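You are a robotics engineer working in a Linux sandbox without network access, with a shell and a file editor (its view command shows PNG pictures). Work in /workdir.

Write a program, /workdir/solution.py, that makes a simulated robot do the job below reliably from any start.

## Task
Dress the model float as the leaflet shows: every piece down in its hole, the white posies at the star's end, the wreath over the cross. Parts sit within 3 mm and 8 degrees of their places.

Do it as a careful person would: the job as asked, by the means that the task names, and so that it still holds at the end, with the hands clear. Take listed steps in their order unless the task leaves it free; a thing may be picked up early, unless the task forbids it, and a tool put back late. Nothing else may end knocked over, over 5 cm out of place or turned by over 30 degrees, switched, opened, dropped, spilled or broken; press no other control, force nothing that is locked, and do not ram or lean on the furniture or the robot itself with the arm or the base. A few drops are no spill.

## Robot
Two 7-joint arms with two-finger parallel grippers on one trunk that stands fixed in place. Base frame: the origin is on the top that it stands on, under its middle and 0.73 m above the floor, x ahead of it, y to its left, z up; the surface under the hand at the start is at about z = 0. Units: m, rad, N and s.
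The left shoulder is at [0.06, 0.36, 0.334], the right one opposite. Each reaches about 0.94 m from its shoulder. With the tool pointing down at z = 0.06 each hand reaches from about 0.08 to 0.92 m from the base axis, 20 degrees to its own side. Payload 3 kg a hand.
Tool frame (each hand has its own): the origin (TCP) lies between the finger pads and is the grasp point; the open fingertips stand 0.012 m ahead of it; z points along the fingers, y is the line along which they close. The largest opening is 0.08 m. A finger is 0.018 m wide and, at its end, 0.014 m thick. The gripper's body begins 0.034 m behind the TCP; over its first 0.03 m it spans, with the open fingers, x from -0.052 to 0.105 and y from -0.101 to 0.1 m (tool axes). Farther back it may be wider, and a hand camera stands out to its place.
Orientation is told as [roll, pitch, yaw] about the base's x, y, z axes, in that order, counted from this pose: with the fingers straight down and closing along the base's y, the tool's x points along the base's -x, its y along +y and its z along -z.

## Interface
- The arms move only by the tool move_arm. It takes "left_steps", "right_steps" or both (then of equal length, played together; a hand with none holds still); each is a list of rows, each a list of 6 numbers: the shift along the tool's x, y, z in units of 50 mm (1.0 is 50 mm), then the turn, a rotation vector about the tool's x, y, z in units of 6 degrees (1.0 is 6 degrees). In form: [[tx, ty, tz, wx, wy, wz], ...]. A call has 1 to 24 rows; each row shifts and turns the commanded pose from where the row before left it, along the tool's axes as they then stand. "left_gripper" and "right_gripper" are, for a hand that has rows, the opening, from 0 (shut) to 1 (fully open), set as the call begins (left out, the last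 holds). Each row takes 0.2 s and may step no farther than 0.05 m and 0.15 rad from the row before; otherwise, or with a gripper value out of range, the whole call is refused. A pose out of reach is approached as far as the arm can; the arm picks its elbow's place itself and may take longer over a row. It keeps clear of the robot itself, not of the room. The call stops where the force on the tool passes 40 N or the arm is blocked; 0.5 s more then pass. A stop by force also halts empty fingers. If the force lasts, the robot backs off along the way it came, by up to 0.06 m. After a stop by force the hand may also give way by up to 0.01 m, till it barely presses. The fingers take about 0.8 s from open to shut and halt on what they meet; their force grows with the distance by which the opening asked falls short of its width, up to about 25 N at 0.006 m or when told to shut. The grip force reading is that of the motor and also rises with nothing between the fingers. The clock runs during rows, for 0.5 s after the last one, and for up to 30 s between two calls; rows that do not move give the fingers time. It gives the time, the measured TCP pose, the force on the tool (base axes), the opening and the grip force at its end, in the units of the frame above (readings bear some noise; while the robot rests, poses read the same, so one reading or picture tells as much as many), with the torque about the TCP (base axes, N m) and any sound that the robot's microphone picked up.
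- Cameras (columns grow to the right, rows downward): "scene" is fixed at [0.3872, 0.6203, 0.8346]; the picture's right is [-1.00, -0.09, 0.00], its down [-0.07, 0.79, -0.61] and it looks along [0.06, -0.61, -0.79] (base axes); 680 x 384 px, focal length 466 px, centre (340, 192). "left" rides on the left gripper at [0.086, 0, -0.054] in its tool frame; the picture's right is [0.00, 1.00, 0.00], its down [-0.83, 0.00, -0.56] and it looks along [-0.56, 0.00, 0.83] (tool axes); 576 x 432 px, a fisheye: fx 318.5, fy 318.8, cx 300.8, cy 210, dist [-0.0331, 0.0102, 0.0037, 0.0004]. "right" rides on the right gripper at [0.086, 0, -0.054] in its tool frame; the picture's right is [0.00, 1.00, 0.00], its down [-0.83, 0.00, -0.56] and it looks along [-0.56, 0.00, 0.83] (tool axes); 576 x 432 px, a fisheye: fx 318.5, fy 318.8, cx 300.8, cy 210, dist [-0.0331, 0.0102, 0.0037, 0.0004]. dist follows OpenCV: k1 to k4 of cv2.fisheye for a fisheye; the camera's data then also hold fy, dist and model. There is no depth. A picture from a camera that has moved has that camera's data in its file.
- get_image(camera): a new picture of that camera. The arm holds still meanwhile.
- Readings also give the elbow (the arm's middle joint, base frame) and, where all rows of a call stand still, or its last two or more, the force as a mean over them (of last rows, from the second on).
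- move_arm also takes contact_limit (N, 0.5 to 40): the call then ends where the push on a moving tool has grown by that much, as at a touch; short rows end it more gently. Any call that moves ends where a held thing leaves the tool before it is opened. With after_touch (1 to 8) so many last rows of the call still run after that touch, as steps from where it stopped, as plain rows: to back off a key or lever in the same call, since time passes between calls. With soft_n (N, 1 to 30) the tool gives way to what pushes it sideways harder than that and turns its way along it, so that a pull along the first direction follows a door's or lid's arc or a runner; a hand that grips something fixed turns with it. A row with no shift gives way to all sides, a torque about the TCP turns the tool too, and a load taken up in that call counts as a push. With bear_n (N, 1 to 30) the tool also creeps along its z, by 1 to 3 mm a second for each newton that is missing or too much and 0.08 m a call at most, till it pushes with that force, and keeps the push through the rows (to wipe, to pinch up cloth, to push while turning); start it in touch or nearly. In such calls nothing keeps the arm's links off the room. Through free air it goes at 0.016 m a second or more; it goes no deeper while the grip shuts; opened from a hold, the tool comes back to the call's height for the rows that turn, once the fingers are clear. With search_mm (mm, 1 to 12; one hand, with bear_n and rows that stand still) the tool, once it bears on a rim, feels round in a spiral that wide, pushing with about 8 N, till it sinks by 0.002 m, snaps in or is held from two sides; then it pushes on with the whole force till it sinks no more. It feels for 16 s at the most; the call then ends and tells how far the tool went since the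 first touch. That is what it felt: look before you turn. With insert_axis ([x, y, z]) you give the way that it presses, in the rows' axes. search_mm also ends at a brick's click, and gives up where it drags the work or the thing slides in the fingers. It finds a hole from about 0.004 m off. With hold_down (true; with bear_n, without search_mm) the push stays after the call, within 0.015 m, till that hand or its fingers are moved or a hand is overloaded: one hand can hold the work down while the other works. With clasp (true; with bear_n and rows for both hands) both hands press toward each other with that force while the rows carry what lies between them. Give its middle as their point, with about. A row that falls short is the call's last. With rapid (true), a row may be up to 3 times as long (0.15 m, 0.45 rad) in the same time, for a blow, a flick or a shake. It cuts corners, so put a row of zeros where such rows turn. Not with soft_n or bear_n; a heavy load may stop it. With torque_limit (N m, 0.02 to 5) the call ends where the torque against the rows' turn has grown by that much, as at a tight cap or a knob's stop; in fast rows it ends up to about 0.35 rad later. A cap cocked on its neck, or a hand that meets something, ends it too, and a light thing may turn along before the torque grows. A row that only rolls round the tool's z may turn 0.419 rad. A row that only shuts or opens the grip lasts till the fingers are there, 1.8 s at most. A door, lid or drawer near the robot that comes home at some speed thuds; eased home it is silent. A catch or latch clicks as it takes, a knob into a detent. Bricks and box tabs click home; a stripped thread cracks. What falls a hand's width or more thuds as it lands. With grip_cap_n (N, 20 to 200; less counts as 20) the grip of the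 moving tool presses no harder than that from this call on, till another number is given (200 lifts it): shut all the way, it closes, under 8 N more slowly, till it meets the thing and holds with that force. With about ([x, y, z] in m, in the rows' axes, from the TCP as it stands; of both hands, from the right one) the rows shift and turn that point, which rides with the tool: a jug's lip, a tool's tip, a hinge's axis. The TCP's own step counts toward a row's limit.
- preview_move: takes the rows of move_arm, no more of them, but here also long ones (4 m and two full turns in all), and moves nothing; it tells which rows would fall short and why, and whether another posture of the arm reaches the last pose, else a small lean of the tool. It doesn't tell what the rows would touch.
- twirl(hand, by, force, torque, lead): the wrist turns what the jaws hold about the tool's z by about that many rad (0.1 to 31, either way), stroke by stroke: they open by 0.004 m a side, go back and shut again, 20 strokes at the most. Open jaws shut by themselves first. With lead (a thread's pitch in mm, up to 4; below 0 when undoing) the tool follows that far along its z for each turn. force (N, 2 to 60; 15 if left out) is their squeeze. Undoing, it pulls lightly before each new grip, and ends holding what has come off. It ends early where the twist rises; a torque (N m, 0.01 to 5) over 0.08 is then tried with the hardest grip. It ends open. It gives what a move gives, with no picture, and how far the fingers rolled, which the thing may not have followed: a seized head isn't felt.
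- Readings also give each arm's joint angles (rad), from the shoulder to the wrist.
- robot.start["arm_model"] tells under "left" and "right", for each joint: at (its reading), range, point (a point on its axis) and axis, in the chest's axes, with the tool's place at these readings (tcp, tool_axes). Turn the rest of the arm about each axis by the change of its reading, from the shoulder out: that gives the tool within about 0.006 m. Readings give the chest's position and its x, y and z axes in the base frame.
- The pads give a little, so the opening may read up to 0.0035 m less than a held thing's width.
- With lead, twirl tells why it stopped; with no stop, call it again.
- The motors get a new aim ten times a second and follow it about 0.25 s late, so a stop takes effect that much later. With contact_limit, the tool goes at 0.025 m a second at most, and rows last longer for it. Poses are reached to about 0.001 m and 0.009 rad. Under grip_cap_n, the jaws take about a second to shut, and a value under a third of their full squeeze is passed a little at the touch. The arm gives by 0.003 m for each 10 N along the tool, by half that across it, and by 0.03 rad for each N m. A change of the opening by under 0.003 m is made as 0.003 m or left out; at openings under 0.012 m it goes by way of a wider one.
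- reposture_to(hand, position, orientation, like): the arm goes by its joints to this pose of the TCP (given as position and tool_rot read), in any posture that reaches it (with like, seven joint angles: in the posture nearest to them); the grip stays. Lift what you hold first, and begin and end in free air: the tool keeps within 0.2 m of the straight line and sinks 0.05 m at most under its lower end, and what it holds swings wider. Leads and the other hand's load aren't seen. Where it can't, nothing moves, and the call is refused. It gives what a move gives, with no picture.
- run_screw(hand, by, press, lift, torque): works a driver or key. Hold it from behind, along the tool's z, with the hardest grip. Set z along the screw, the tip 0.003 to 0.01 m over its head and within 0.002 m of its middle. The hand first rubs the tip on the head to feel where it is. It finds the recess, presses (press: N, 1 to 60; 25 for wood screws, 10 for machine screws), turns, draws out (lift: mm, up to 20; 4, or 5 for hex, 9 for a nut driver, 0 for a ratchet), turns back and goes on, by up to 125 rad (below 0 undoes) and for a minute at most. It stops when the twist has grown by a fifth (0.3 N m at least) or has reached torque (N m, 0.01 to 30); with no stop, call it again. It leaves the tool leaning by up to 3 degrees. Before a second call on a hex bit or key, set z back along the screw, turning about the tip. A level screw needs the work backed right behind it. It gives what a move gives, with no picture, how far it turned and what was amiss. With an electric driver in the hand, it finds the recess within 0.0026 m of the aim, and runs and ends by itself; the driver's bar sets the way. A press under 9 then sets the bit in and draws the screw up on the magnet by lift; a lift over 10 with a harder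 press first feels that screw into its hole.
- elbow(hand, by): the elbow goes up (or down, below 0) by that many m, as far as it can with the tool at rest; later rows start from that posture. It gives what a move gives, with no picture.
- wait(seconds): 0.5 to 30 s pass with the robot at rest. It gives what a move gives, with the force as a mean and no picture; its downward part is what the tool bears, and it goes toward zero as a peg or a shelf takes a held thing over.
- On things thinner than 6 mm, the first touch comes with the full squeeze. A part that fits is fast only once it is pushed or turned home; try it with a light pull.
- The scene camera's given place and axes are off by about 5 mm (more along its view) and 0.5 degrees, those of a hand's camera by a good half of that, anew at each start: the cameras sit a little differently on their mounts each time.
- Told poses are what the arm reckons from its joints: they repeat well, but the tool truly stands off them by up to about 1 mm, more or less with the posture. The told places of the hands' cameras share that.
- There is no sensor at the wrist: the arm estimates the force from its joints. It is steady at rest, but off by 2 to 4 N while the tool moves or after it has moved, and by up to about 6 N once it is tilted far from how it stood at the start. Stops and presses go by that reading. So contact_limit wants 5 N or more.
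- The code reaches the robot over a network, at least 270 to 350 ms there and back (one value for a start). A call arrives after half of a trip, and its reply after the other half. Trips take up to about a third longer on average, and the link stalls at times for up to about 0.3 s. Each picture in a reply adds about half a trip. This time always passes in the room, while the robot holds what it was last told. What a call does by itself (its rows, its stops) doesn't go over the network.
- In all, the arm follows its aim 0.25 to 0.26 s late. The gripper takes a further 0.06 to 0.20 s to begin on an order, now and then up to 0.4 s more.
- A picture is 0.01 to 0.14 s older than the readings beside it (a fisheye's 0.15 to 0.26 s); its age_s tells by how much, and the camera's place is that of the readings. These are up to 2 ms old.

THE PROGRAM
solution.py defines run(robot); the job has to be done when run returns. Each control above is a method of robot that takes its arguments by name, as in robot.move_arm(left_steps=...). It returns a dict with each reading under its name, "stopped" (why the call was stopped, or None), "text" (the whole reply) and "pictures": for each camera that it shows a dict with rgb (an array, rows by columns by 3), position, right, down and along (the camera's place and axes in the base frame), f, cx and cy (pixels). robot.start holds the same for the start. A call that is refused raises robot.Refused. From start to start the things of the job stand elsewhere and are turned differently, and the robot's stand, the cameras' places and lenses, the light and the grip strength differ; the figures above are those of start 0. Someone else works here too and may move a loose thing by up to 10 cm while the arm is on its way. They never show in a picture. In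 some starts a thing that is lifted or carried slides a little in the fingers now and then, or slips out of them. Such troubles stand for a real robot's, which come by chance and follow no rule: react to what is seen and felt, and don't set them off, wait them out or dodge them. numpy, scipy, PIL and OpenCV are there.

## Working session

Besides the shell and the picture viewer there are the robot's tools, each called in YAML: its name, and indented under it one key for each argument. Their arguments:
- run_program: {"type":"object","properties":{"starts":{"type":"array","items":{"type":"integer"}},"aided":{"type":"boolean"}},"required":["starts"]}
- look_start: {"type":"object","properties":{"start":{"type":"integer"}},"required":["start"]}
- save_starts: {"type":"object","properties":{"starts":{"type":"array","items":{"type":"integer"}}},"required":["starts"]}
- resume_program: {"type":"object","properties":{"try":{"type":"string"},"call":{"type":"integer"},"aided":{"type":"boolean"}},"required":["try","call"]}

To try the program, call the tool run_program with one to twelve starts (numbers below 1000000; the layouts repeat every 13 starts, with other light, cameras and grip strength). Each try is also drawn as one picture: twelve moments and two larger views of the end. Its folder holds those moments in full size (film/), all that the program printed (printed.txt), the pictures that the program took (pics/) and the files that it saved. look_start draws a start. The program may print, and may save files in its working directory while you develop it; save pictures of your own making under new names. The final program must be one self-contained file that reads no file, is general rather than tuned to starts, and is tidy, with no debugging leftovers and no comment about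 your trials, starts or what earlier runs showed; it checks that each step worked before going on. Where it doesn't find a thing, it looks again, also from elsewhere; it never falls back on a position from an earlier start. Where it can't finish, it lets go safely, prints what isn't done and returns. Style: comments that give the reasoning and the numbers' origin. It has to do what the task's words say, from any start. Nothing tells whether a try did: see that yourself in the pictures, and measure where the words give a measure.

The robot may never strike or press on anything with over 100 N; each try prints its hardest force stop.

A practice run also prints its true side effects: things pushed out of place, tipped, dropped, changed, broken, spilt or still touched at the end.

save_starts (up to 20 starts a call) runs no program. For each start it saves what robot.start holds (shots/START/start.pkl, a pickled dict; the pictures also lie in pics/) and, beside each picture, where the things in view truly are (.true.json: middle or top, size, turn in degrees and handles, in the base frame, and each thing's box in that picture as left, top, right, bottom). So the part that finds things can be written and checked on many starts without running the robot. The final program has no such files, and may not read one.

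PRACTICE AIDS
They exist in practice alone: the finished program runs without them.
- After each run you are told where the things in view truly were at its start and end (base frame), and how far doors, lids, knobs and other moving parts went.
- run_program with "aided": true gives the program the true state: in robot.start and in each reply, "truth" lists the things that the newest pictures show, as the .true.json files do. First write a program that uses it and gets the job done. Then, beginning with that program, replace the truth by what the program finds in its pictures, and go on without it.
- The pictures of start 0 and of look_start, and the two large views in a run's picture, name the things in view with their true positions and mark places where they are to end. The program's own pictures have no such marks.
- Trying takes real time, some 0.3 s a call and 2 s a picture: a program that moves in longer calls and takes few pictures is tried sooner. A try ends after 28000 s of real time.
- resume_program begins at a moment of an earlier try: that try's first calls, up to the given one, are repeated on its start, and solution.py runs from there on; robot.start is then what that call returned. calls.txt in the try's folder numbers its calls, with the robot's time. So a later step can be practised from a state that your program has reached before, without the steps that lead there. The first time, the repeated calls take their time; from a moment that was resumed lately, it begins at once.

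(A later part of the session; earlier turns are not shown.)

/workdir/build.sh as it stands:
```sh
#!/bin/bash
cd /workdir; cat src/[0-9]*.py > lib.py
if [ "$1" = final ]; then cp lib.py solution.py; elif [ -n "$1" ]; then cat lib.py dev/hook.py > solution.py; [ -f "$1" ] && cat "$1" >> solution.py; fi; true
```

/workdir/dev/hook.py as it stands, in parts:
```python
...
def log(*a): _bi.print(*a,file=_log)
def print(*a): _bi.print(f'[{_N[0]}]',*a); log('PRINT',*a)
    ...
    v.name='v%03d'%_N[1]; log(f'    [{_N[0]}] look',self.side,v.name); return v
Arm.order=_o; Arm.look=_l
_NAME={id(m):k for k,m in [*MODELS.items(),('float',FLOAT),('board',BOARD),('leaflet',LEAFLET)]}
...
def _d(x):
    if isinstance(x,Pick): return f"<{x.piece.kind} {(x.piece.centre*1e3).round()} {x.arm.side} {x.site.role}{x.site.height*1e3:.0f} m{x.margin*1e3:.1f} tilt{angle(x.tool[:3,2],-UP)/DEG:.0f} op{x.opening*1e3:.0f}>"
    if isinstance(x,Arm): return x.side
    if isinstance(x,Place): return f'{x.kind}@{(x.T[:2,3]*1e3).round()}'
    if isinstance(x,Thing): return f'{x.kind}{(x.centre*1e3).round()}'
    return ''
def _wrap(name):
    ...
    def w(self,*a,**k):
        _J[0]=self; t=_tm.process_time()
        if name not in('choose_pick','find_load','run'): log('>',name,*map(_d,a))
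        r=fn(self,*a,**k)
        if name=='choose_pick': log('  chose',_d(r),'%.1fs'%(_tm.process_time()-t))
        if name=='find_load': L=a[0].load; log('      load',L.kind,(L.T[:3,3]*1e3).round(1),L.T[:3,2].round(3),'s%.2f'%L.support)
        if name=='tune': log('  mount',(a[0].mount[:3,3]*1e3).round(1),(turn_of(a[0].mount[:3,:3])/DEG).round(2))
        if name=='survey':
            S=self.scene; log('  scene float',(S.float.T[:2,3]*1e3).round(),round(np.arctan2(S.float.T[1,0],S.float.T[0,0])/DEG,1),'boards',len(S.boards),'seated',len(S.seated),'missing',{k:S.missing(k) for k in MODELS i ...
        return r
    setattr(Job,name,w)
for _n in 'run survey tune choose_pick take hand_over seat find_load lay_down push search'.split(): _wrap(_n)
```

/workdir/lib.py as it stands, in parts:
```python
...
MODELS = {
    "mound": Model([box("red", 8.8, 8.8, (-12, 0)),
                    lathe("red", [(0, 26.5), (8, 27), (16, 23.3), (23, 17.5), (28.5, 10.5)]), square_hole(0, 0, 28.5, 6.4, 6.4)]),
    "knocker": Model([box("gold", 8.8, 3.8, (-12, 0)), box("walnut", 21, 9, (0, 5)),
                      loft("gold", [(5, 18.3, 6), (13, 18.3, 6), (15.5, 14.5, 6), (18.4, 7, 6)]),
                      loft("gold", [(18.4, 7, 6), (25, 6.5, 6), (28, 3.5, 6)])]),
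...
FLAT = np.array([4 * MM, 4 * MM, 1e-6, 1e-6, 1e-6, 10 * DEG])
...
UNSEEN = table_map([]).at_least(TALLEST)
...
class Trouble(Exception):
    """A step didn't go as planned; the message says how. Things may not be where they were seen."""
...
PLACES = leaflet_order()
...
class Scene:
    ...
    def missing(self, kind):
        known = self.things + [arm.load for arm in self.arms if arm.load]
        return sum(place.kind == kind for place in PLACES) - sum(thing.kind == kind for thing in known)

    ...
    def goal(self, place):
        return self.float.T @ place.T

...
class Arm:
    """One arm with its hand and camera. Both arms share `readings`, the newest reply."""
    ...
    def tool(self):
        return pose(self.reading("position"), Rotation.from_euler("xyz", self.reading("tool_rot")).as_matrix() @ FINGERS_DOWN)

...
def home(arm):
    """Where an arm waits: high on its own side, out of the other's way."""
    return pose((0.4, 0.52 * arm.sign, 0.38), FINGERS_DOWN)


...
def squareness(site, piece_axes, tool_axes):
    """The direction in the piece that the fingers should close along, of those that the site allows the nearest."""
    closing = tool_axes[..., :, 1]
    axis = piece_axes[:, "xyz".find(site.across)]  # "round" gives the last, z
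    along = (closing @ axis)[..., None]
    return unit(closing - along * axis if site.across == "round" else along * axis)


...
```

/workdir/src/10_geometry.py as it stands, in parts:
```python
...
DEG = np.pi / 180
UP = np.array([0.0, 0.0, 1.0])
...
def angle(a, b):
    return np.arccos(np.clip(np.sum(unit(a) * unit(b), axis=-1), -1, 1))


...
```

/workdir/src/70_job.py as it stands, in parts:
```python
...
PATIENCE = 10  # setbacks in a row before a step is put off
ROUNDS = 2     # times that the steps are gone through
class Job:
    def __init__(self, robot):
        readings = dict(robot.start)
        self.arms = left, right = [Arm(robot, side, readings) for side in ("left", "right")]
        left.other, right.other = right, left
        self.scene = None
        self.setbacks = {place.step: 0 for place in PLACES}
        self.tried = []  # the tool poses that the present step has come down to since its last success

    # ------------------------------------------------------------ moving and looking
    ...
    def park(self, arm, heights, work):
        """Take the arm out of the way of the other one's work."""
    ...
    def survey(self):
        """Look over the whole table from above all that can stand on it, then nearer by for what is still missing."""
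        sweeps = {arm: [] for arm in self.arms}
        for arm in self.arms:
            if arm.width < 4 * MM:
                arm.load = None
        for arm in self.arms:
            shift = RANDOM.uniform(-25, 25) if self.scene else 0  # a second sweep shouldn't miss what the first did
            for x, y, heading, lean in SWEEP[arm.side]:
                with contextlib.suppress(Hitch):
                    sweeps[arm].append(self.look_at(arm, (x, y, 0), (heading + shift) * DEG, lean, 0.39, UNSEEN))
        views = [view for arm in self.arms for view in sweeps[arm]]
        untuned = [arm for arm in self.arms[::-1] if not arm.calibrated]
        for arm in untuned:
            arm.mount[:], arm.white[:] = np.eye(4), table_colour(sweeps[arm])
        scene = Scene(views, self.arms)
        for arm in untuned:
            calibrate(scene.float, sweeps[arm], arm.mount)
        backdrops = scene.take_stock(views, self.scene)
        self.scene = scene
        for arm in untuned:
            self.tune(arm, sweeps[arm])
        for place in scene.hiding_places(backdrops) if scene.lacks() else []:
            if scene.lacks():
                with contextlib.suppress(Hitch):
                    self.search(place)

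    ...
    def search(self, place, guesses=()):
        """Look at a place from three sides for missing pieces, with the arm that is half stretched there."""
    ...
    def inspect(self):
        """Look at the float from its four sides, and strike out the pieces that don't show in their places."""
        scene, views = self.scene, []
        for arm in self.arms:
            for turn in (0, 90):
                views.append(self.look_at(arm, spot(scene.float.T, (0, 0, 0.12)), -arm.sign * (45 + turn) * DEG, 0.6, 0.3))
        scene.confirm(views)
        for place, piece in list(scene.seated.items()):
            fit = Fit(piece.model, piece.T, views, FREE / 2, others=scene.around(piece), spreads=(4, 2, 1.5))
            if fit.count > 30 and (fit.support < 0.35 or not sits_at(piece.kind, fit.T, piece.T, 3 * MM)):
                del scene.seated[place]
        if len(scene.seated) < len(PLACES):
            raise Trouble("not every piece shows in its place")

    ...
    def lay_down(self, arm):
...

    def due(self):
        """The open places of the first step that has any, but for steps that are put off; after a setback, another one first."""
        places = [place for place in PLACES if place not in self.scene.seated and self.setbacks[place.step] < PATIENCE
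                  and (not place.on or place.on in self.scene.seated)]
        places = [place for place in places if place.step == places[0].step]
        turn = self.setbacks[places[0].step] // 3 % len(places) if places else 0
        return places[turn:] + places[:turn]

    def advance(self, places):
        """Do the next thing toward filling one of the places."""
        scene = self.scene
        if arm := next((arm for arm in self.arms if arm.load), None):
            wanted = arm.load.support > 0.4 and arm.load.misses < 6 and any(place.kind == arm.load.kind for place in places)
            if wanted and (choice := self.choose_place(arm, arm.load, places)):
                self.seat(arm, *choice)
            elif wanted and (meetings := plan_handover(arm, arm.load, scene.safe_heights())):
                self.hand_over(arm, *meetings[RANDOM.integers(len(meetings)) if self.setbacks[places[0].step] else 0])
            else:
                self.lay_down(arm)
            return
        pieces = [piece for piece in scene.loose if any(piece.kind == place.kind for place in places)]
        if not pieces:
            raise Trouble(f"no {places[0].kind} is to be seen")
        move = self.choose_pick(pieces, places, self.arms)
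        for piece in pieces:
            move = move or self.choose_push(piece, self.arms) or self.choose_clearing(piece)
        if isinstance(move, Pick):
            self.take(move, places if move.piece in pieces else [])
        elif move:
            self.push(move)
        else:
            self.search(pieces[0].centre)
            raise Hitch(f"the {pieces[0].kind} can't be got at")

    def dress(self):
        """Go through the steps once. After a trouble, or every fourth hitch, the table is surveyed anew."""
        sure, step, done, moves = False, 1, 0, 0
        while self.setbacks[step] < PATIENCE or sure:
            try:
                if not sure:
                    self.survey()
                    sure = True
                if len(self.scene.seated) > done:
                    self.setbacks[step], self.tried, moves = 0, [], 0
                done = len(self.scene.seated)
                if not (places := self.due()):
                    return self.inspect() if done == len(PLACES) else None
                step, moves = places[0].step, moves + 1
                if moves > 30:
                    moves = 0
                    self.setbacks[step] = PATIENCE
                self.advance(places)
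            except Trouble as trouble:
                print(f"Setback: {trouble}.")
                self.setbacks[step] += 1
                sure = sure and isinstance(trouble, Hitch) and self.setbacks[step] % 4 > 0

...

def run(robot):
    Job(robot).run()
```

```bash
cd /workdir && export OMP_NUM_THREADS=1 OPENBLAS_NUM_THREADS=1 && python - <<'E'
from dev.sub import *
f='src/70_job.py'
cut(f,'    def dress(self)','def run(robot)','''    def fill(self, step):
        """Fill the places of one step of the leaflet. After a trouble, and after every fourth hitch, the table is surveyed anew."""
        self.setbacks, self.tried, moves = 0, [], 0
        while self.setbacks < PATIENCE and moves < 3 * PATIENCE:
            try:
                if not self.sure:
                    self.survey()
                if not (places := self.due(step)):
                    return
                self.advance(places)
                moves += 1
                if len(self.due(step)) < len(places):
                    self.setbacks, self.tried, moves = 0, [], 0
            except Trouble as trouble:
                print(f"Setback: {trouble}.")
                self.setbacks += 1
                self.sure = self.sure and isinstance(trouble, Hitch) and self.setbacks % 4 > 0

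    def run(self):
        for _ in range(ROUNDS):
            for step in sorted({place.step for place in PLACES}):
                self.fill(step)
            with contextlib.suppress(Trouble):
                if self.scene and self.inspect():
                    break
            self.sure = False
        for arm in self.arms:
            with contextlib.suppress(Trouble):
                if arm.load:
                    self.lay_down(arm)
            with contextlib.suppress(Trouble):
                self.park(arm, UNSEEN, home(arm.other)[:3, 3])
        left_open = [place.kind for place in PLACES if not self.scene or place not in self.scene.seated]
        print("Not in place: " + ", ".join(left_open) + "." if left_open else "The float is dressed.")


''')
cut(f,'    def due(self)','    def advance(','''    def due(self, step):
        """The step's open places that can be filled; after three setbacks another one comes first."""
        seated = self.scene.seated
        places = [place for place in PLACES if place.step == step and place not in seated and (not place.on or place.on in seated)]
        turn = self.setbacks // 3 % max(len(places), 1)
        return places[turn:] + places[:turn]

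''')
sub(f,"self.setbacks[places[0].step] else 0","self.setbacks else 0")
sub(f,'''        self.scene = None
        self.setbacks = {place.step: 0 for place in PLACES}
        self.tried = []  # the tool poses that the present step has come down to since its last success
''','''        self.scene, self.sure = None, False  # what lies where, and whether that still holds
        self.setbacks, self.tried = 0, []    # since the last success: their number, and the tool poses that the hand came down to
''')
sub(f,'''        if len(scene.seated) < len(PLACES):
            raise Trouble("not every piece shows in its place")''','''        return len(scene.seated) == len(PLACES)''')
sub(f,'''"""Look at the float from its four sides, and strike out the pieces that don't show in their places."""''','''"""Whether every piece shows in its place, seen from the float's four sides. Those that don't are struck out."""''')
sub(f,'''                with contextlib.suppress(Hitch):
                    self.search(place)
''','''                with contextlib.suppress(Hitch):
                    self.search(place)
        self.sure = True
''')
f='dev/hook.py'
sub(f,"    if isinstance(x,Arm)","    if isinstance(x,Push): return f\"<PUSH {x.piece.kind} {(x.piece.centre*1e3).round()} {x.arm.side} by {(x.stroke*1e3).round()} z{x.tool[2,3]*1e3:.0f} op{x.opening*1e3:.0f} merit{x.merit:.1f}>\"\n    if isinstance(x,Arm)")
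sub(f,"op{x.opening*1e3:.0f}>\"\n    if isinstance(x,Push)","op{x.opening*1e3:.0f} sk{angle(squareness(x.site,x.piece.T[:3,:3],x.tool[:3,:3]),x.tool[:3,1])/DEG:.0f} ptilt{angle(x.piece.T[:3,2],UP)/DEG:.0f}>\"\n    if isinstance(x,Push)")
sub(f,"    if isinstance(x,Thing): return","    if isinstance(x,np.ndarray) and x.shape==(3,): return str((x*1e3).round())\n    if isinstance(x,Thing): return")
sub(f,"if name not in('choose_pick','find_load','run')","if name not in('choose_pick','choose_push','find_load','run')")
sub(f,"if name=='choose_pick':","if name=='run': import resource; print('END cpu %.0f rss %d MB t %.0f'%(_tm.process_time(),resource.getrusage(0).ru_maxrss/1024,self.arms[0].readings['t']))\n        if name=='search': S=self.scene; log('  searched: missing',{k:S.missing(k) for k in MODELS if S.missing(k)},[_d(p)+('' if p.slack is FLAT else 'FREE')+' %.2f'%p.support for p in S.loose if np.linalg.norm(p.centre-a[0])<.1])\n        if name in('choose_pick','choose_push'):")
sub(f,"lay_down push search'","lay_down push search choose_push choose_clearing inspect'")
sub(f,"Arm.order=_o;","""_follow=Arm.follow
def _fo(self,goals,*a,**k):
    if k.get('preview'):
        rb=self.robot
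        class P:
            Refused=rb.Refused
            def __getattr__(s,n): return getattr(rb,n)
            def preview_move(s,**kw):
                _N[0]+=1; r=rb.preview_move(**kw)
                if 'every row is in reach' not in r['text']: log(f'    [{_N[0]}] PREVIEW',r['text'][:330])
                return r
        self.robot=P()
        try: return _follow(self,goals,*a,**k)
        finally: self.robot=rb
    return _follow(self,goals,*a,**k)
Arm.follow=_fo
_fp=find_path
def find_path(arm,goal,heights):
    r=_fp(arm,goal,heights)
    if r is None: log('    NOPATH',arm.side,(arm.tool[:3,3]*1e3).round(),(goal[:3,3]*1e3).round())
    return r
Arm.order=_o;""")
E
./build.sh dev; python -c "import solution"; rm -f log.txt; free -m
```

```text
               total        used        free      shared  buff/cache   available
Mem:            3984         386        3517          13         301        3597
Swap:              0           0           0
```

run_program:
  starts: [0,2,5,8,10,12]
  aided: true

```text
start 0: the program crashed; ended at 5205 s after 2565 calls; force stops 0; side effects: may pink on the floor; may lantern is still touched; picture: runs/015_start0/film.png
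truly, at the start (base frame, m): model float middle [0.446, -0.024, 0.054], turned 136.0 degrees; white posy middle [0.717, -0.156, 0.044], turned 135.0 degrees; pink posy middle [0.661, -0.347, 0.013], turned 97.0 degrees; brass knocker middle [0.629, -0.068, 0.029], turned 135.0 degrees; gilt candlestick middle [0.669, -0.204, 0.034], turned 135.0 degrees; gilt candlestick middle [0.777, -0.211, 0.026], turned 21.0 degrees; little taper middle [0.581, -0.116, 0.037], turned 135.0 degrees; little lantern middle [0.621, -0.252, 0.054], turned 135.0 degrees; little lantern middle [0.577, -0.208, 0.054], turned 135.0 degrees; little taper middle [0.533, -0.164, 0.037], turned 135.0 degrees; wooden cross middle [0.529, -0.256, 0.076], turned 135.0 degrees; yellow wreath middle [0.334, 0.187, 0.027], turned 132.0 degrees; pink posy middle [0.292, 0.233, 0.044], turned 132.0 degrees; white posy middle [0.25, 0.279, 0.044], turned 132.0 degrees; little taper middle [0.283, 0.142, 0.037], turned 132.0 degrees; gilt candlestick middle [0.242, 0.188, 0.034], turned 132.0 degrees
truly, at the end (base frame, m): model float middle [0.446, -0.024, 0.054], turned 136.0 degrees; white posy middle [0.538, -0.049, 0.104], turned 163.0 degrees; brass knocker middle [0.451, -0.4, 0.009], turned 72.0 degrees; gilt candlestick middle [0.521, 0.004, 0.122], turned 134.0 degrees; gilt candlestick middle [0.42, -0.099, 0.122], turned 33.0 degrees; little taper middle [0.583, -0.114, 0.037], turned 135.0 degrees; little lantern middle [0.595, 0.009, 0.114], turned 147.0 degrees; little lantern middle [0.476, 0.125, 0.114], turned 155.0 degrees; little taper middle [0.534, -0.162, 0.037], turned 134.0 degrees; wooden cross middle [0.529, -0.254, 0.076], turned 135.0 degrees; yellow wreath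 middle [0.334, 0.187, 0.027], turned 132.0 degrees; pink posy middle [0.473, -0.114, 0.104], turned 89.0 degrees; white posy middle [0.419, 0.067, 0.104], turned -139.0 degrees; little taper middle [0.284, 0.141, 0.037], turned 126.0 degrees; gilt candlestick middle [0.472, 0.052, 0.122], turned 83.0 degrees; gilt candlestick middle [0.372, -0.051, 0.122], turned 94.0 degrees
.
[1960] Setback: the left arm's order was refused: it found no way there; nothing moved.
[1983] Setback: the left arm's order was refused: it found no way there; nothing moved.
[2026] Setback: there is no room to lay the pink posy down.
[2066] Setback: there is no room to lay the pink posy down.
[2087] Setback: the left arm's order was refused: it found no way there; nothing moved.
[2089] Setback: the left arm's order was refused: it found no way there; nothing moved.
[2110] Setback: the left arm's order was refused: it found no way there; nothing moved.
[2153] Setback: there is no room to lay the pink posy down.
[2194] Setback: there is no room to lay the pink posy down.
[2235] Setback: there is no room to lay the pink posy down.
[2276] Setback: there is no room to lay the pink posy down.
[2278] Setback: the right hand didn't get to its aim: stopped in row 1 (left hand): the held thing left the tool; the commanded pose is now the measured one.
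[2364] Setback: the left camera can't be brought over that spot.
[2547] Setback: the right hand didn't get to its aim: it can't get there from its posture.
[2549] Setback: the right hand didn't get to its aim: it can't get there from its posture.
[2551] Setback: the right hand didn't get to its aim: it can't get there from its posture.
[2553] Setback: the right hand didn't get to its aim: it can't get there from its posture.
Traceback (most recent call last):
  File "solution.py", line 2170, in run
    Job(robot).run()
    ~~~~~~~~~~~~~~^^
  File "solution.py", line 2244, in w
    r=fn(self,*a,**k)
  File "solution.py", line 2154, in run
    self.fill(step)
    ~~~~~~~~~^^^^^^
  File "solution.py", line 2139, in fill
    self.survey()
    ~~~~~~~~~~~^^
  File "solution.py", line 2244, in w
    r=fn(self,*a,**k)
  File "solution.py", line 1831, in survey
    scene = Scene(views, self.arms)
  File "solution.py", line 940, in __init__
    self.table = Table([Backdrop(view) for view in views])
                 ~~~~~^^^^^^^^^^^^^^^^^^^^^^^^^^^^^^^^^^^^
  File "solution.py", line 827, in __init__
    green = cv2.morphologyEx((gain.reshape(cells.shape[:2]) > 1).astype(np.uint8), cv2.MORPH_OPEN, np.ones((2, 2)))
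                              ^^^^^^^^^^^^
AttributeError: 'int' object has no attribute 'reshape'

start 2: the program crashed; ended at 1841 s after 900 calls; force stops 0; side effects: may lantern is still touched; picture: runs/015_start2/film.png
truly, at the start (base frame, m): model float middle [0.399, -0.036, 0.054], turned 150.0 degrees; white posy middle [0.684, -0.294, 0.013], turned 168.0 degrees; pink posy middle [0.657, -0.346, 0.013], turned -99.0 degrees; brass knocker middle [0.69, -0.004, 0.009], turned -42.0 degrees; gilt candlestick middle [0.736, -0.223, 0.026], turned -63.0 degrees; gilt candlestick middle [0.765, -0.188, 0.026], turned -125.0 degrees; little taper middle [0.581, -0.116, 0.037], turned 135.0 degrees; little lantern middle [0.621, -0.252, 0.054], turned 135.0 degrees; little lantern middle [0.577, -0.208, 0.054], turned 135.0 degrees; little taper middle [0.533, -0.164, 0.037], turned 135.0 degrees; wooden cross middle [0.529, -0.256, 0.076], turned 135.0 degrees; yellow wreath middle [0.346, 0.19, 0.027], turned 133.0 degrees; pink posy middle [0.304, 0.235, 0.044], turned 133.0 degrees; white posy middle [0.261, 0.28, 0.044], turned 133.0 degrees; little taper middle [0.296, 0.143, 0.037], turned 133.0 degrees; gilt candlestick middle [0.254, 0.189, 0.034], turned 133.0 degrees
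truly, at the end (base frame, m): model float middle [0.399, -0.036, 0.054], turned 150.0 degrees; white posy middle [0.684, -0.294, 0.013], turned 168.0 degrees; pink posy middle [0.657, -0.346, 0.013], turned -99.0 degrees; brass knocker middle [0.472, -0.342, 0.021], turned -5.0 degrees; gilt candlestick middle [0.465, 0.009, 0.122], turned -60.0 degrees; gilt candlestick middle [0.406, 0.044, 0.122], turned -97.0 degrees; little lantern middle [0.621, -0.252, 0.054], turned 135.0 degrees; little lantern middle [0.577, -0.208, 0.054], turned 135.0 degrees; wooden cross middle [0.529, -0.256, 0.076], turned 135.0 degrees; yellow wreath middle [0.349, 0.186, 0.027], turned 134.0 degrees; pink posy middle [0.306, 0.231, 0.044], turned 134.0 degrees; white posy middle [0.262, 0.276, 0.044], turned 134.0 degrees; little taper middle [0.3, 0.139, 0.037], turned 134.0 degrees; gilt candlestick middle [0.392, -0.115, 0.122], turned 89.0 degrees; gilt candlestick middle [0.147, 0.279, 0.011], turned -122.0 degrees; little taper middle [0.251, 0.092, 0.037], turned 134.0 degrees
[631] Setback: the left hand didn't get to its aim: it can't get there from its posture.
[754] Setback: the hand met something on its way to the candlestick.
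[808] Setback: the fingers didn't close on the candlestick as they should.
[874] Setback: the right hand didn't get to its aim: it can't get there from its posture.
[876] Setback: the right hand didn't get to its aim: it can't get there from its posture.
Traceback (most recent call last):
  File "solution.py", line 2170, in run
    Job(robot).run()
    ~~~~~~~~~~~~~~^^
  File "solution.py", line 2244, in w
    r=fn(self,*a,**k)
  File "solution.py", line 2154, in run
    self.fill(step)
    ~~~~~~~~~^^^^^^
  File "solution.py", line 2139, in fill
    self.survey()
    ~~~~~~~~~~~^^
  File "solution.py", line 2244, in w
    r=fn(self,*a,**k)
  File "solution.py", line 1831, in survey
    scene = Scene(views, self.arms)
  File "solution.py", line 940, in __init__
    self.table = Table([Backdrop(view) for view in views])
                 ~~~~~^^^^^^^^^^^^^^^^^^^^^^^^^^^^^^^^^^^^
  File "solution.py", line 827, in __init__
    green = cv2.morphologyEx((gain.reshape(cells.shape[:2]) > 1).astype(np.uint8), cv2.MORPH_OPEN, np.ones((2, 2)))
                              ^^^^^^^^^^^^
AttributeError: 'int' object has no attribute 'reshape'

start 5: the program crashed; ended at 2431 s after 1210 calls; force stops 0; side effects: may lantern is still touched; picture: runs/015_start5/film.png
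truly, at the start (base frame, m): model float middle [0.384, -0.036, 0.054], turned 130.0 degrees; white posy middle [0.658, -0.312, 0.013], turned 96.0 degrees; pink posy middle [0.787, -0.203, 0.013], turned -69.0 degrees; brass knocker middle [0.548, -0.065, 0.009], turned -148.0 degrees; gilt candlestick middle [0.669, -0.204, 0.034], turned 135.0 degrees; gilt candlestick middle [0.579, -0.38, 0.026], turned -125.0 degrees; little taper middle [0.581, -0.116, 0.037], turned 135.0 degrees; little lantern middle [0.621, -0.252, 0.054], turned 135.0 degrees; little lantern middle [0.577, -0.208, 0.054], turned 135.0 degrees; little taper middle [0.533, -0.164, 0.037], turned 135.0 degrees; wooden cross middle [0.529, -0.256, 0.076], turned 135.0 degrees; yellow wreath middle [0.354, 0.201, 0.027], turned 136.0 degrees; pink posy middle [0.309, 0.244, 0.044], turned 136.0 degrees; white posy middle [0.265, 0.287, 0.044], turned 136.0 degrees; little taper middle [0.307, 0.152, 0.037], turned 136.0 degrees; gilt candlestick middle [0.262, 0.195, 0.034], turned 136.0 degrees
truly, at the end (base frame, m): model float middle [0.382, -0.034, 0.054], turned 131.0 degrees; white posy middle [0.363, 0.059, 0.104], turned 5.0 degrees; pink posy middle [0.294, -0.002, 0.104], turned 25.0 degrees; brass knocker middle [0.548, -0.065, 0.009], turned -148.0 degrees; gilt candlestick middle [0.415, 0.039, 0.122], turned 166.0 degrees; gilt candlestick middle [0.459, -0.013, 0.122], turned -94.0 degrees; little taper middle [0.581, -0.116, 0.037], turned 135.0 degrees; little lantern middle [0.533, -0.015, 0.114], turned 140.0 degrees; little lantern middle [0.425, 0.111, 0.114], turned 154.0 degrees; little taper middle [0.533, -0.164, 0.037], turned 135.0 degrees; wooden cross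 middle [0.529, -0.256, 0.076], turned 135.0 degrees; yellow wreath middle [0.354, 0.201, 0.027], turned 136.0 degrees; pink posy middle [0.401, -0.127, 0.104], turned 91.0 degrees; white posy middle [0.472, -0.067, 0.104], turned 85.0 degrees; little taper middle [0.307, 0.152, 0.037], turned 136.0 degrees; gilt candlestick middle [0.35, -0.106, 0.122], turned 98.0 degrees
[124] Setback: the right hand didn't get to its aim: stopped in row 6 (right hand): the held thing left the tool; the commanded pose is now the measured one.
[178] Setback: the mound has slipped out of the fingers.
[246] Setback: the mound doesn't go into its place.
[251] Setback: the right hand didn't get to its aim: stopped in row 8 (right hand): the held thing left the tool; the commanded pose is now the measured one.
[290] Setback: the right hand didn't get to its aim: stopped in row 14 (right hand): the held thing left the tool; the commanded pose is now the measured one.
[352] Setback: the fingers didn't close on the mound as they should.
[410] Setback: the fingers didn't close on the mound as they should.
[483] Setback: the mound doesn't go into its place.
[538] Setback: the mound doesn't go into its place.
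[550] Setback: the mound doesn't go into its place.
[1181] Setback: the right hand didn't get to its aim: it can't get there from its posture.
[1183] Setback: the right hand didn't get to its aim: it can't get there from its posture.
[1185] Setback: the right hand didn't get to its aim: it can't get there from its posture.
[1187] Setback: the right hand didn't get to its aim: it can't get there from its posture.
Traceback (most recent call last):
  File "solution.py", line 2170, in run
    Job(robot).run()
    ~~~~~~~~~~~~~~^^
  File "solution.py", line 2244, in w
    r=fn(self,*a,**k)
  File "solution.py", line 2154, in run
    self.fill(step)
    ~~~~~~~~~^^^^^^
  File "solution.py", line 2139, in fill
    self.survey()
    ~~~~~~~~~~~^^
  File "solution.py", line 2244, in w
    r=fn(self,*a,**k)
  File "solution.py", line 1831, in survey
    scene = Scene(views, self.arms)
  File "solution.py", line 940, in __init__
    self.table = Table([Backdrop(view) for view in views])
                 ~~~~~^^^^^^^^^^^^^^^^^^^^^^^^^^^^^^^^^^^^
  File "solution.py", line 827, in __init__
    green = cv2.morphologyEx((gain.reshape(cells.shape[:2]) > 1).astype(np.uint8), cv2.MORPH_OPEN, np.ones((2, 2)))
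                              ^^^^^^^^^^^^
AttributeError: 'int' object has no attribute 'reshape'

start 8: the program crashed; ended at 199 s after 88 calls; force stops 0; side effects: none; picture: runs/015_start8/film.png
truly, at the start (base frame, m): model float middle [0.422, -0.003, 0.054], turned -50.0 degrees; white posy middle [0.75, -0.22, 0.013], turned 54.0 degrees; pink posy middle [0.654, -0.295, 0.019], turned 52.0 degrees; brass knocker middle [0.556, -0.053, 0.009], turned 40.0 degrees; gilt candlestick middle [0.73, -0.236, 0.026], turned 95.0 degrees; gilt candlestick middle [0.684, -0.257, 0.026], turned 163.0 degrees; little taper middle [0.581, -0.116, 0.037], turned 135.0 degrees; little lantern middle [0.621, -0.252, 0.054], turned 135.0 degrees; little lantern middle [0.577, -0.208, 0.054], turned 135.0 degrees; little taper middle [0.533, -0.164, 0.037], turned 135.0 degrees; wooden cross middle [0.529, -0.256, 0.076], turned 135.0 degrees; yellow wreath middle [0.356, 0.205, 0.027], turned 135.0 degrees; pink posy middle [0.313, 0.249, 0.044], turned 135.0 degrees; white posy middle [0.269, 0.293, 0.044], turned 135.0 degrees; little taper middle [0.308, 0.157, 0.037], turned 135.0 degrees; gilt candlestick middle [0.264, 0.201, 0.034], turned 135.0 degrees
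truly, at the end (base frame, m): model float middle [0.422, -0.003, 0.054], turned -50.0 degrees; white posy middle [0.75, -0.22, 0.013], turned 54.0 degrees; pink posy middle [0.654, -0.295, 0.019], turned 52.0 degrees; brass knocker middle [0.556, -0.053, 0.009], turned 40.0 degrees; gilt candlestick middle [0.73, -0.236, 0.026], turned 95.0 degrees; gilt candlestick middle [0.684, -0.257, 0.026], turned 163.0 degrees; little taper middle [0.581, -0.116, 0.037], turned 135.0 degrees; little lantern middle [0.621, -0.252, 0.054], turned 135.0 degrees; little lantern middle [0.577, -0.208, 0.054], turned 135.0 degrees; little taper middle [0.533, -0.164, 0.037], turned 135.0 degrees; wooden cross middle [0.529, -0.256, 0.076], turned 135.0 degrees; yellow wreath middle [0.356, 0.205, 0.027], turned 135.0 degrees; pink posy middle [0.313, 0.249, 0.044], turned 135.0 degrees; white posy middle [0.269, 0.293, 0.044], turned 135.0 degrees; little taper middle [0.308, 0.157, 0.037], turned 135.0 degrees; gilt candlestick middle [0.264, 0.201, 0.034], turned 135.0 degrees
[72] Setback: seen from near by, the mound can't be got at.
[74] Setback: the right hand didn't get to its aim: it can't get there from its posture.
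[75] Setback: the right hand didn't get to its aim: it can't get there from its posture.
[76] Setback: the right hand didn't get to its aim: it can't get there from its posture.
Traceback (most recent call last):
  File "solution.py", line 2170, in run
    Job(robot).run()
    ~~~~~~~~~~~~~~^^
  File "solution.py", line 2244, in w
    r=fn(self,*a,**k)
  File "solution.py", line 2154, in run
    self.fill(step)
    ~~~~~~~~~^^^^^^
  File "solution.py", line 2139, in fill
    self.survey()
    ~~~~~~~~~~~^^
  File "solution.py", line 2244, in w
    r=fn(self,*a,**k)
  File "solution.py", line 1831, in survey
    scene = Scene(views, self.arms)
  File "solution.py", line 940, in __init__
    self.table = Table([Backdrop(view) for view in views])
                 ~~~~~^^^^^^^^^^^^^^^^^^^^^^^^^^^^^^^^^^^^
  File "solution.py", line 827, in __init__
    green = cv2.morphologyEx((gain.reshape(cells.shape[:2]) > 1).astype(np.uint8), cv2.MORPH_OPEN, np.ones((2, 2)))
                              ^^^^^^^^^^^^
AttributeError: 'int' object has no attribute 'reshape'

start 10: the program crashed; ended at 11335 s after 5444 calls; force stops 0; side effects: may white on the floor; may stick is still touched; picture: runs/015_start10/film.png
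truly, at the start (base frame, m): model float middle [0.433, 0.01, 0.054], turned 143.0 degrees; white posy middle [0.793, -0.169, 0.013], turned 142.0 degrees; pink posy middle [0.677, -0.269, 0.013], turned 130.0 degrees; brass knocker middle [0.754, -0.06, 0.009], turned -61.0 degrees; gilt candlestick middle [0.758, -0.201, 0.026], turned -106.0 degrees; gilt candlestick middle [0.558, -0.388, 0.026], turned 104.0 degrees; little taper middle [0.581, -0.116, 0.037], turned 135.0 degrees; little lantern middle [0.621, -0.252, 0.054], turned 135.0 degrees; little lantern middle [0.462, -0.164, 0.047], turned -122.0 degrees; little taper middle [0.533, -0.164, 0.037], turned 135.0 degrees; wooden cross middle [0.529, -0.256, 0.076], turned 135.0 degrees; yellow wreath middle [0.356, 0.205, 0.027], turned 135.0 degrees; pink posy middle [0.313, 0.249, 0.044], turned 135.0 degrees; white posy middle [0.269, 0.293, 0.044], turned 135.0 degrees; little taper middle [0.308, 0.157, 0.037], turned 135.0 degrees; gilt candlestick middle [0.264, 0.201, 0.034], turned 135.0 degrees
truly, at the end (base frame, m): model float middle [0.43, 0.013, 0.054], turned 144.0 degrees; white posy middle [0.244, 1.305, -0.717], turned -93.0 degrees; pink posy middle [0.336, 0.024, 0.104], turned 14.0 degrees; brass knocker middle [0.343, 0.098, 0.018], turned -28.0 degrees; gilt candlestick middle [0.445, 0.092, 0.122], turned -74.0 degrees; gilt candlestick middle [0.5, 0.052, 0.122], turned 144.0 degrees; little taper middle [0.581, -0.116, 0.037], turned 135.0 degrees; little lantern middle [0.423, -0.139, 0.114], turned 149.0 degrees; little lantern middle [0.437, 0.165, 0.114], turned -142.0 degrees; little taper middle [0.533, -0.164, 0.037], turned 135.0 degrees; wooden cross middle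 [0.529, -0.256, 0.076], turned 135.0 degrees; yellow wreath middle [0.355, 0.205, 0.027], turned 135.0 degrees; pink posy middle [0.471, -0.073, 0.104], turned 74.0 degrees; white posy middle [0.524, 0.002, 0.104], turned 89.0 degrees; little taper middle [0.307, 0.157, 0.037], turned 135.0 degrees; gilt candlestick middle [0.416, -0.066, 0.122], turned 95.0 degrees
camera can't be brought over that spot.
[3748] Setback: the left camera can't be brought over that spot.
[3837] Setback: the left camera can't be brought over that spot.
[3889] Setback: the left camera can't be brought over that spot.
[3953] Setback: the left camera can't be brought over that spot.
[4004] Setback: the left camera can't be brought over that spot.
[4059] Setback: the left camera can't be brought over that spot.
[4144] Setback: the left camera can't be brought over that spot.
[4276] Setback: the left camera can't be brought over that spot.
[4358] Setback: the left camera can't be brought over that spot.
[4430] Setback: the left camera can't be brought over that spot.
[4656] Setback: the mound has slipped out of the fingers.
[4743] Setback: the left camera can't be brought over that spot.
[5116] Setback: the mound doesn't go into its place.
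[5148] Setback: the right hand didn't get to its aim: stopped in row 1 (right hand): the held thing left the tool; the commanded pose is now the measured one.
[5414] Setback: the right hand didn't get to its aim: it can't get there from its posture.
[5416] Setback: the right hand didn't get to its aim: it can't get there from its posture.
[5418] Setback: the right hand didn't get to its aim: it can't get there from its posture.
[5420] Setback: the right hand didn't get to its aim: it can't get there from its posture.
Traceback (most recent call last):
  File "solution.py", line 2170, in run
    Job(robot).run()
    ~~~~~~~~~~~~~~^^
  File "solution.py", line 2244, in w
    r=fn(self,*a,**k)
  File "solution.py", line 2154, in run
    self.fill(step)
    ~~~~~~~~~^^^^^^
  File "solution.py", line 2139, in fill
    self.survey()
    ~~~~~~~~~~~^^
  File "solution.py", line 2244, in w
    r=fn(self,*a,**k)
  File "solution.py", line 1831, in survey
    scene = Scene(views, self.arms)
  File "solution.py", line 940, in __init__
    self.table = Table([Backdrop(view) for view in views])
                 ~~~~~^^^^^^^^^^^^^^^^^^^^^^^^^^^^^^^^^^^^
  File "solution.py", line 827, in __init__
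    green = cv2.morphologyEx((gain.reshape(cells.shape[:2]) > 1).astype(np.uint8), cv2.MORPH_OPEN, np.ones((2, 2)))
                              ^^^^^^^^^^^^
AttributeError: 'int' object has no attribute 'reshape'

start 12: the program ran to its end; ended at 9875 s after 4716 calls; force stops 0; side effects: may knocker is still touched; picture: runs/015_start12/film.png
truly, at the start (base frame, m): model float middle [0.455, 0.01, 0.054], turned -41.0 degrees; white posy middle [0.66, -0.297, 0.013], turned 84.0 degrees; pink posy middle [0.651, -0.383, 0.013], turned 110.0 degrees; brass knocker middle [0.743, -0.083, 0.009], turned 6.0 degrees; gilt candlestick middle [0.669, -0.211, 0.034], turned 133.0 degrees; gilt candlestick middle [0.732, -0.248, 0.026], turned 132.0 degrees; little taper middle [0.585, -0.12, 0.037], turned 133.0 degrees; little lantern middle [0.619, -0.257, 0.054], turned 133.0 degrees; little lantern middle [0.577, -0.212, 0.054], turned 133.0 degrees; little taper middle [0.535, -0.166, 0.037], turned 133.0 degrees; wooden cross middle [0.527, -0.258, 0.076], turned 133.0 degrees; yellow wreath middle [0.356, 0.205, 0.027], turned 135.0 degrees; pink posy middle [0.313, 0.249, 0.044], turned 135.0 degrees; white posy middle [0.351, 0.313, 0.013], turned -79.0 degrees; little taper middle [0.308, 0.157, 0.037], turned 135.0 degrees; gilt candlestick middle [0.057, 0.185, 0.011], turned -149.0 degrees
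truly, at the end (base frame, m): model float middle [0.455, 0.01, 0.054], turned -41.0 degrees; white posy middle [0.66, -0.297, 0.013], turned 84.0 degrees; pink posy middle [0.651, -0.383, 0.013], turned 110.0 degrees; brass knocker middle [0.401, 0.519, 0.364], turned 0.0 degrees; gilt candlestick middle [0.669, -0.211, 0.034], turned 133.0 degrees; gilt candlestick middle [0.732, -0.248, 0.026], turned 132.0 degrees; little taper middle [0.585, -0.12, 0.037], turned 133.0 degrees; little lantern middle [0.619, -0.257, 0.054], turned 133.0 degrees; little lantern middle [0.577, -0.212, 0.054], turned 133.0 degrees; little taper middle [0.535, -0.166, 0.037], turned 133.0 degrees; wooden cross middle [0.527, -0.258, 0.076], turned 133.0 degrees; yellow wreath middle [0.356, 0.205, 0.027], turned 135.0 degrees; pink posy middle [0.312, 0.249, 0.044], turned 135.0 degrees; white posy middle [0.351, 0.313, 0.013], turned -79.0 degrees; little taper middle [0.308, 0.157, 0.037], turned 135.0 degrees; gilt candlestick middle [0.057, 0.185, 0.011], turned -149.0 degrees
he knocker down.
[3268] Setback: there is no room to lay the knocker down.
[3308] Setback: there is no room to lay the knocker down.
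[3329] Setback: the left arm's order was refused: it found no way there; nothing moved.
[3380] Setback: there is no room to lay the knocker down.
[3423] Setback: there is no room to lay the knocker down.
[3463] Setback: there is no room to lay the knocker down.
[3507] Setback: there is no room to lay the knocker down.
[3547] Setback: there is no room to lay the knocker down.
[3594] Setback: there is no room to lay the knocker down.
[3637] Setback: there is no room to lay the knocker down.
[3677] Setback: there is no room to lay the knocker down.
[3718] Setback: there is no room to lay the knocker down.
[3761] Setback: there is no room to lay the knocker down.
[3802] Setback: there is no room to lay the knocker down.
[3842] Setback: there is no room to lay the knocker down.
[3883] Setback: there is no room to lay the knocker down.
[3926] Setback: there is no room to lay the knocker down.
[3967] Setback: there is no room to lay the knocker down.
[4010] Setback: there is no room to lay the knocker down.
[4053] Setback: there is no room to lay the knocker down.
[4093] Setback: there is no room to lay the knocker down.
[4134] Setback: there is no room to lay the knocker down.
[4175] Setback: there is no room to lay the knocker down.
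[4215] Setback: there is no room to lay the knocker down.
[4257] Setback: there is no room to lay the knocker down.
[4297] Setback: there is no room to lay the knocker down.
[4338] Setback: there is no room to lay the knocker down.
[4378] Setback: there is no room to lay the knocker down.
[4407] Setback: the left arm's order was refused: it found no way there; nothing moved.
[4428] Setback: the left arm's order was refused: it found no way there; nothing moved.
[4451] Setback: the left arm's order was refused: it found no way there; nothing moved.
[4498] Setback: there is no room to lay the knocker down.
[4539] Setback: there is no room to lay the knocker down.
[4582] Setback: there is no room to lay the knocker down.
[4622] Setback: there is no room to lay the knocker down.
[4643] Setback: the left arm's order was refused: it found no way there; nothing moved.
[4716] Not in place: knocker, candlestick, candlestick, candlestick, candlestick, white posy, white posy, pink posy, pink posy, lantern, lantern, lantern, lantern, taper, taper, taper, taper, cross, wreath.
[4716] END cpu 1861 rss 264 MB t 9875
```

```bash
cd /workdir; ls; wc -l src/*.py; ls runs
```

```text
build.sh
dev
lib.py
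pics
runs
shots
show_truth.py
solution.py
src
start0
    95 src/10_geometry.py
   222 src/20_models.py
   236 src/30_seeing.py
   131 src/45_clearance.py
   202 src/47_finding.py
   246 src/48_scene.py
   167 src/50_arms.py
   421 src/60_plans.py
   450 src/70_job.py
  2170 total
002_start1
003_start9
004_start9
006_start9
007_start0
007_start1
007_start2
007_start3
008_start10
008_start11
008_start12
008_start22
008_start4
008_start5
008_start6
008_start7
008_start8
009_start3
009_start9
010_start7
011_start7
012_start12
013_start12
014_start12
015_start0
015_start10
015_start12
015_start2
015_start5
015_start8
```

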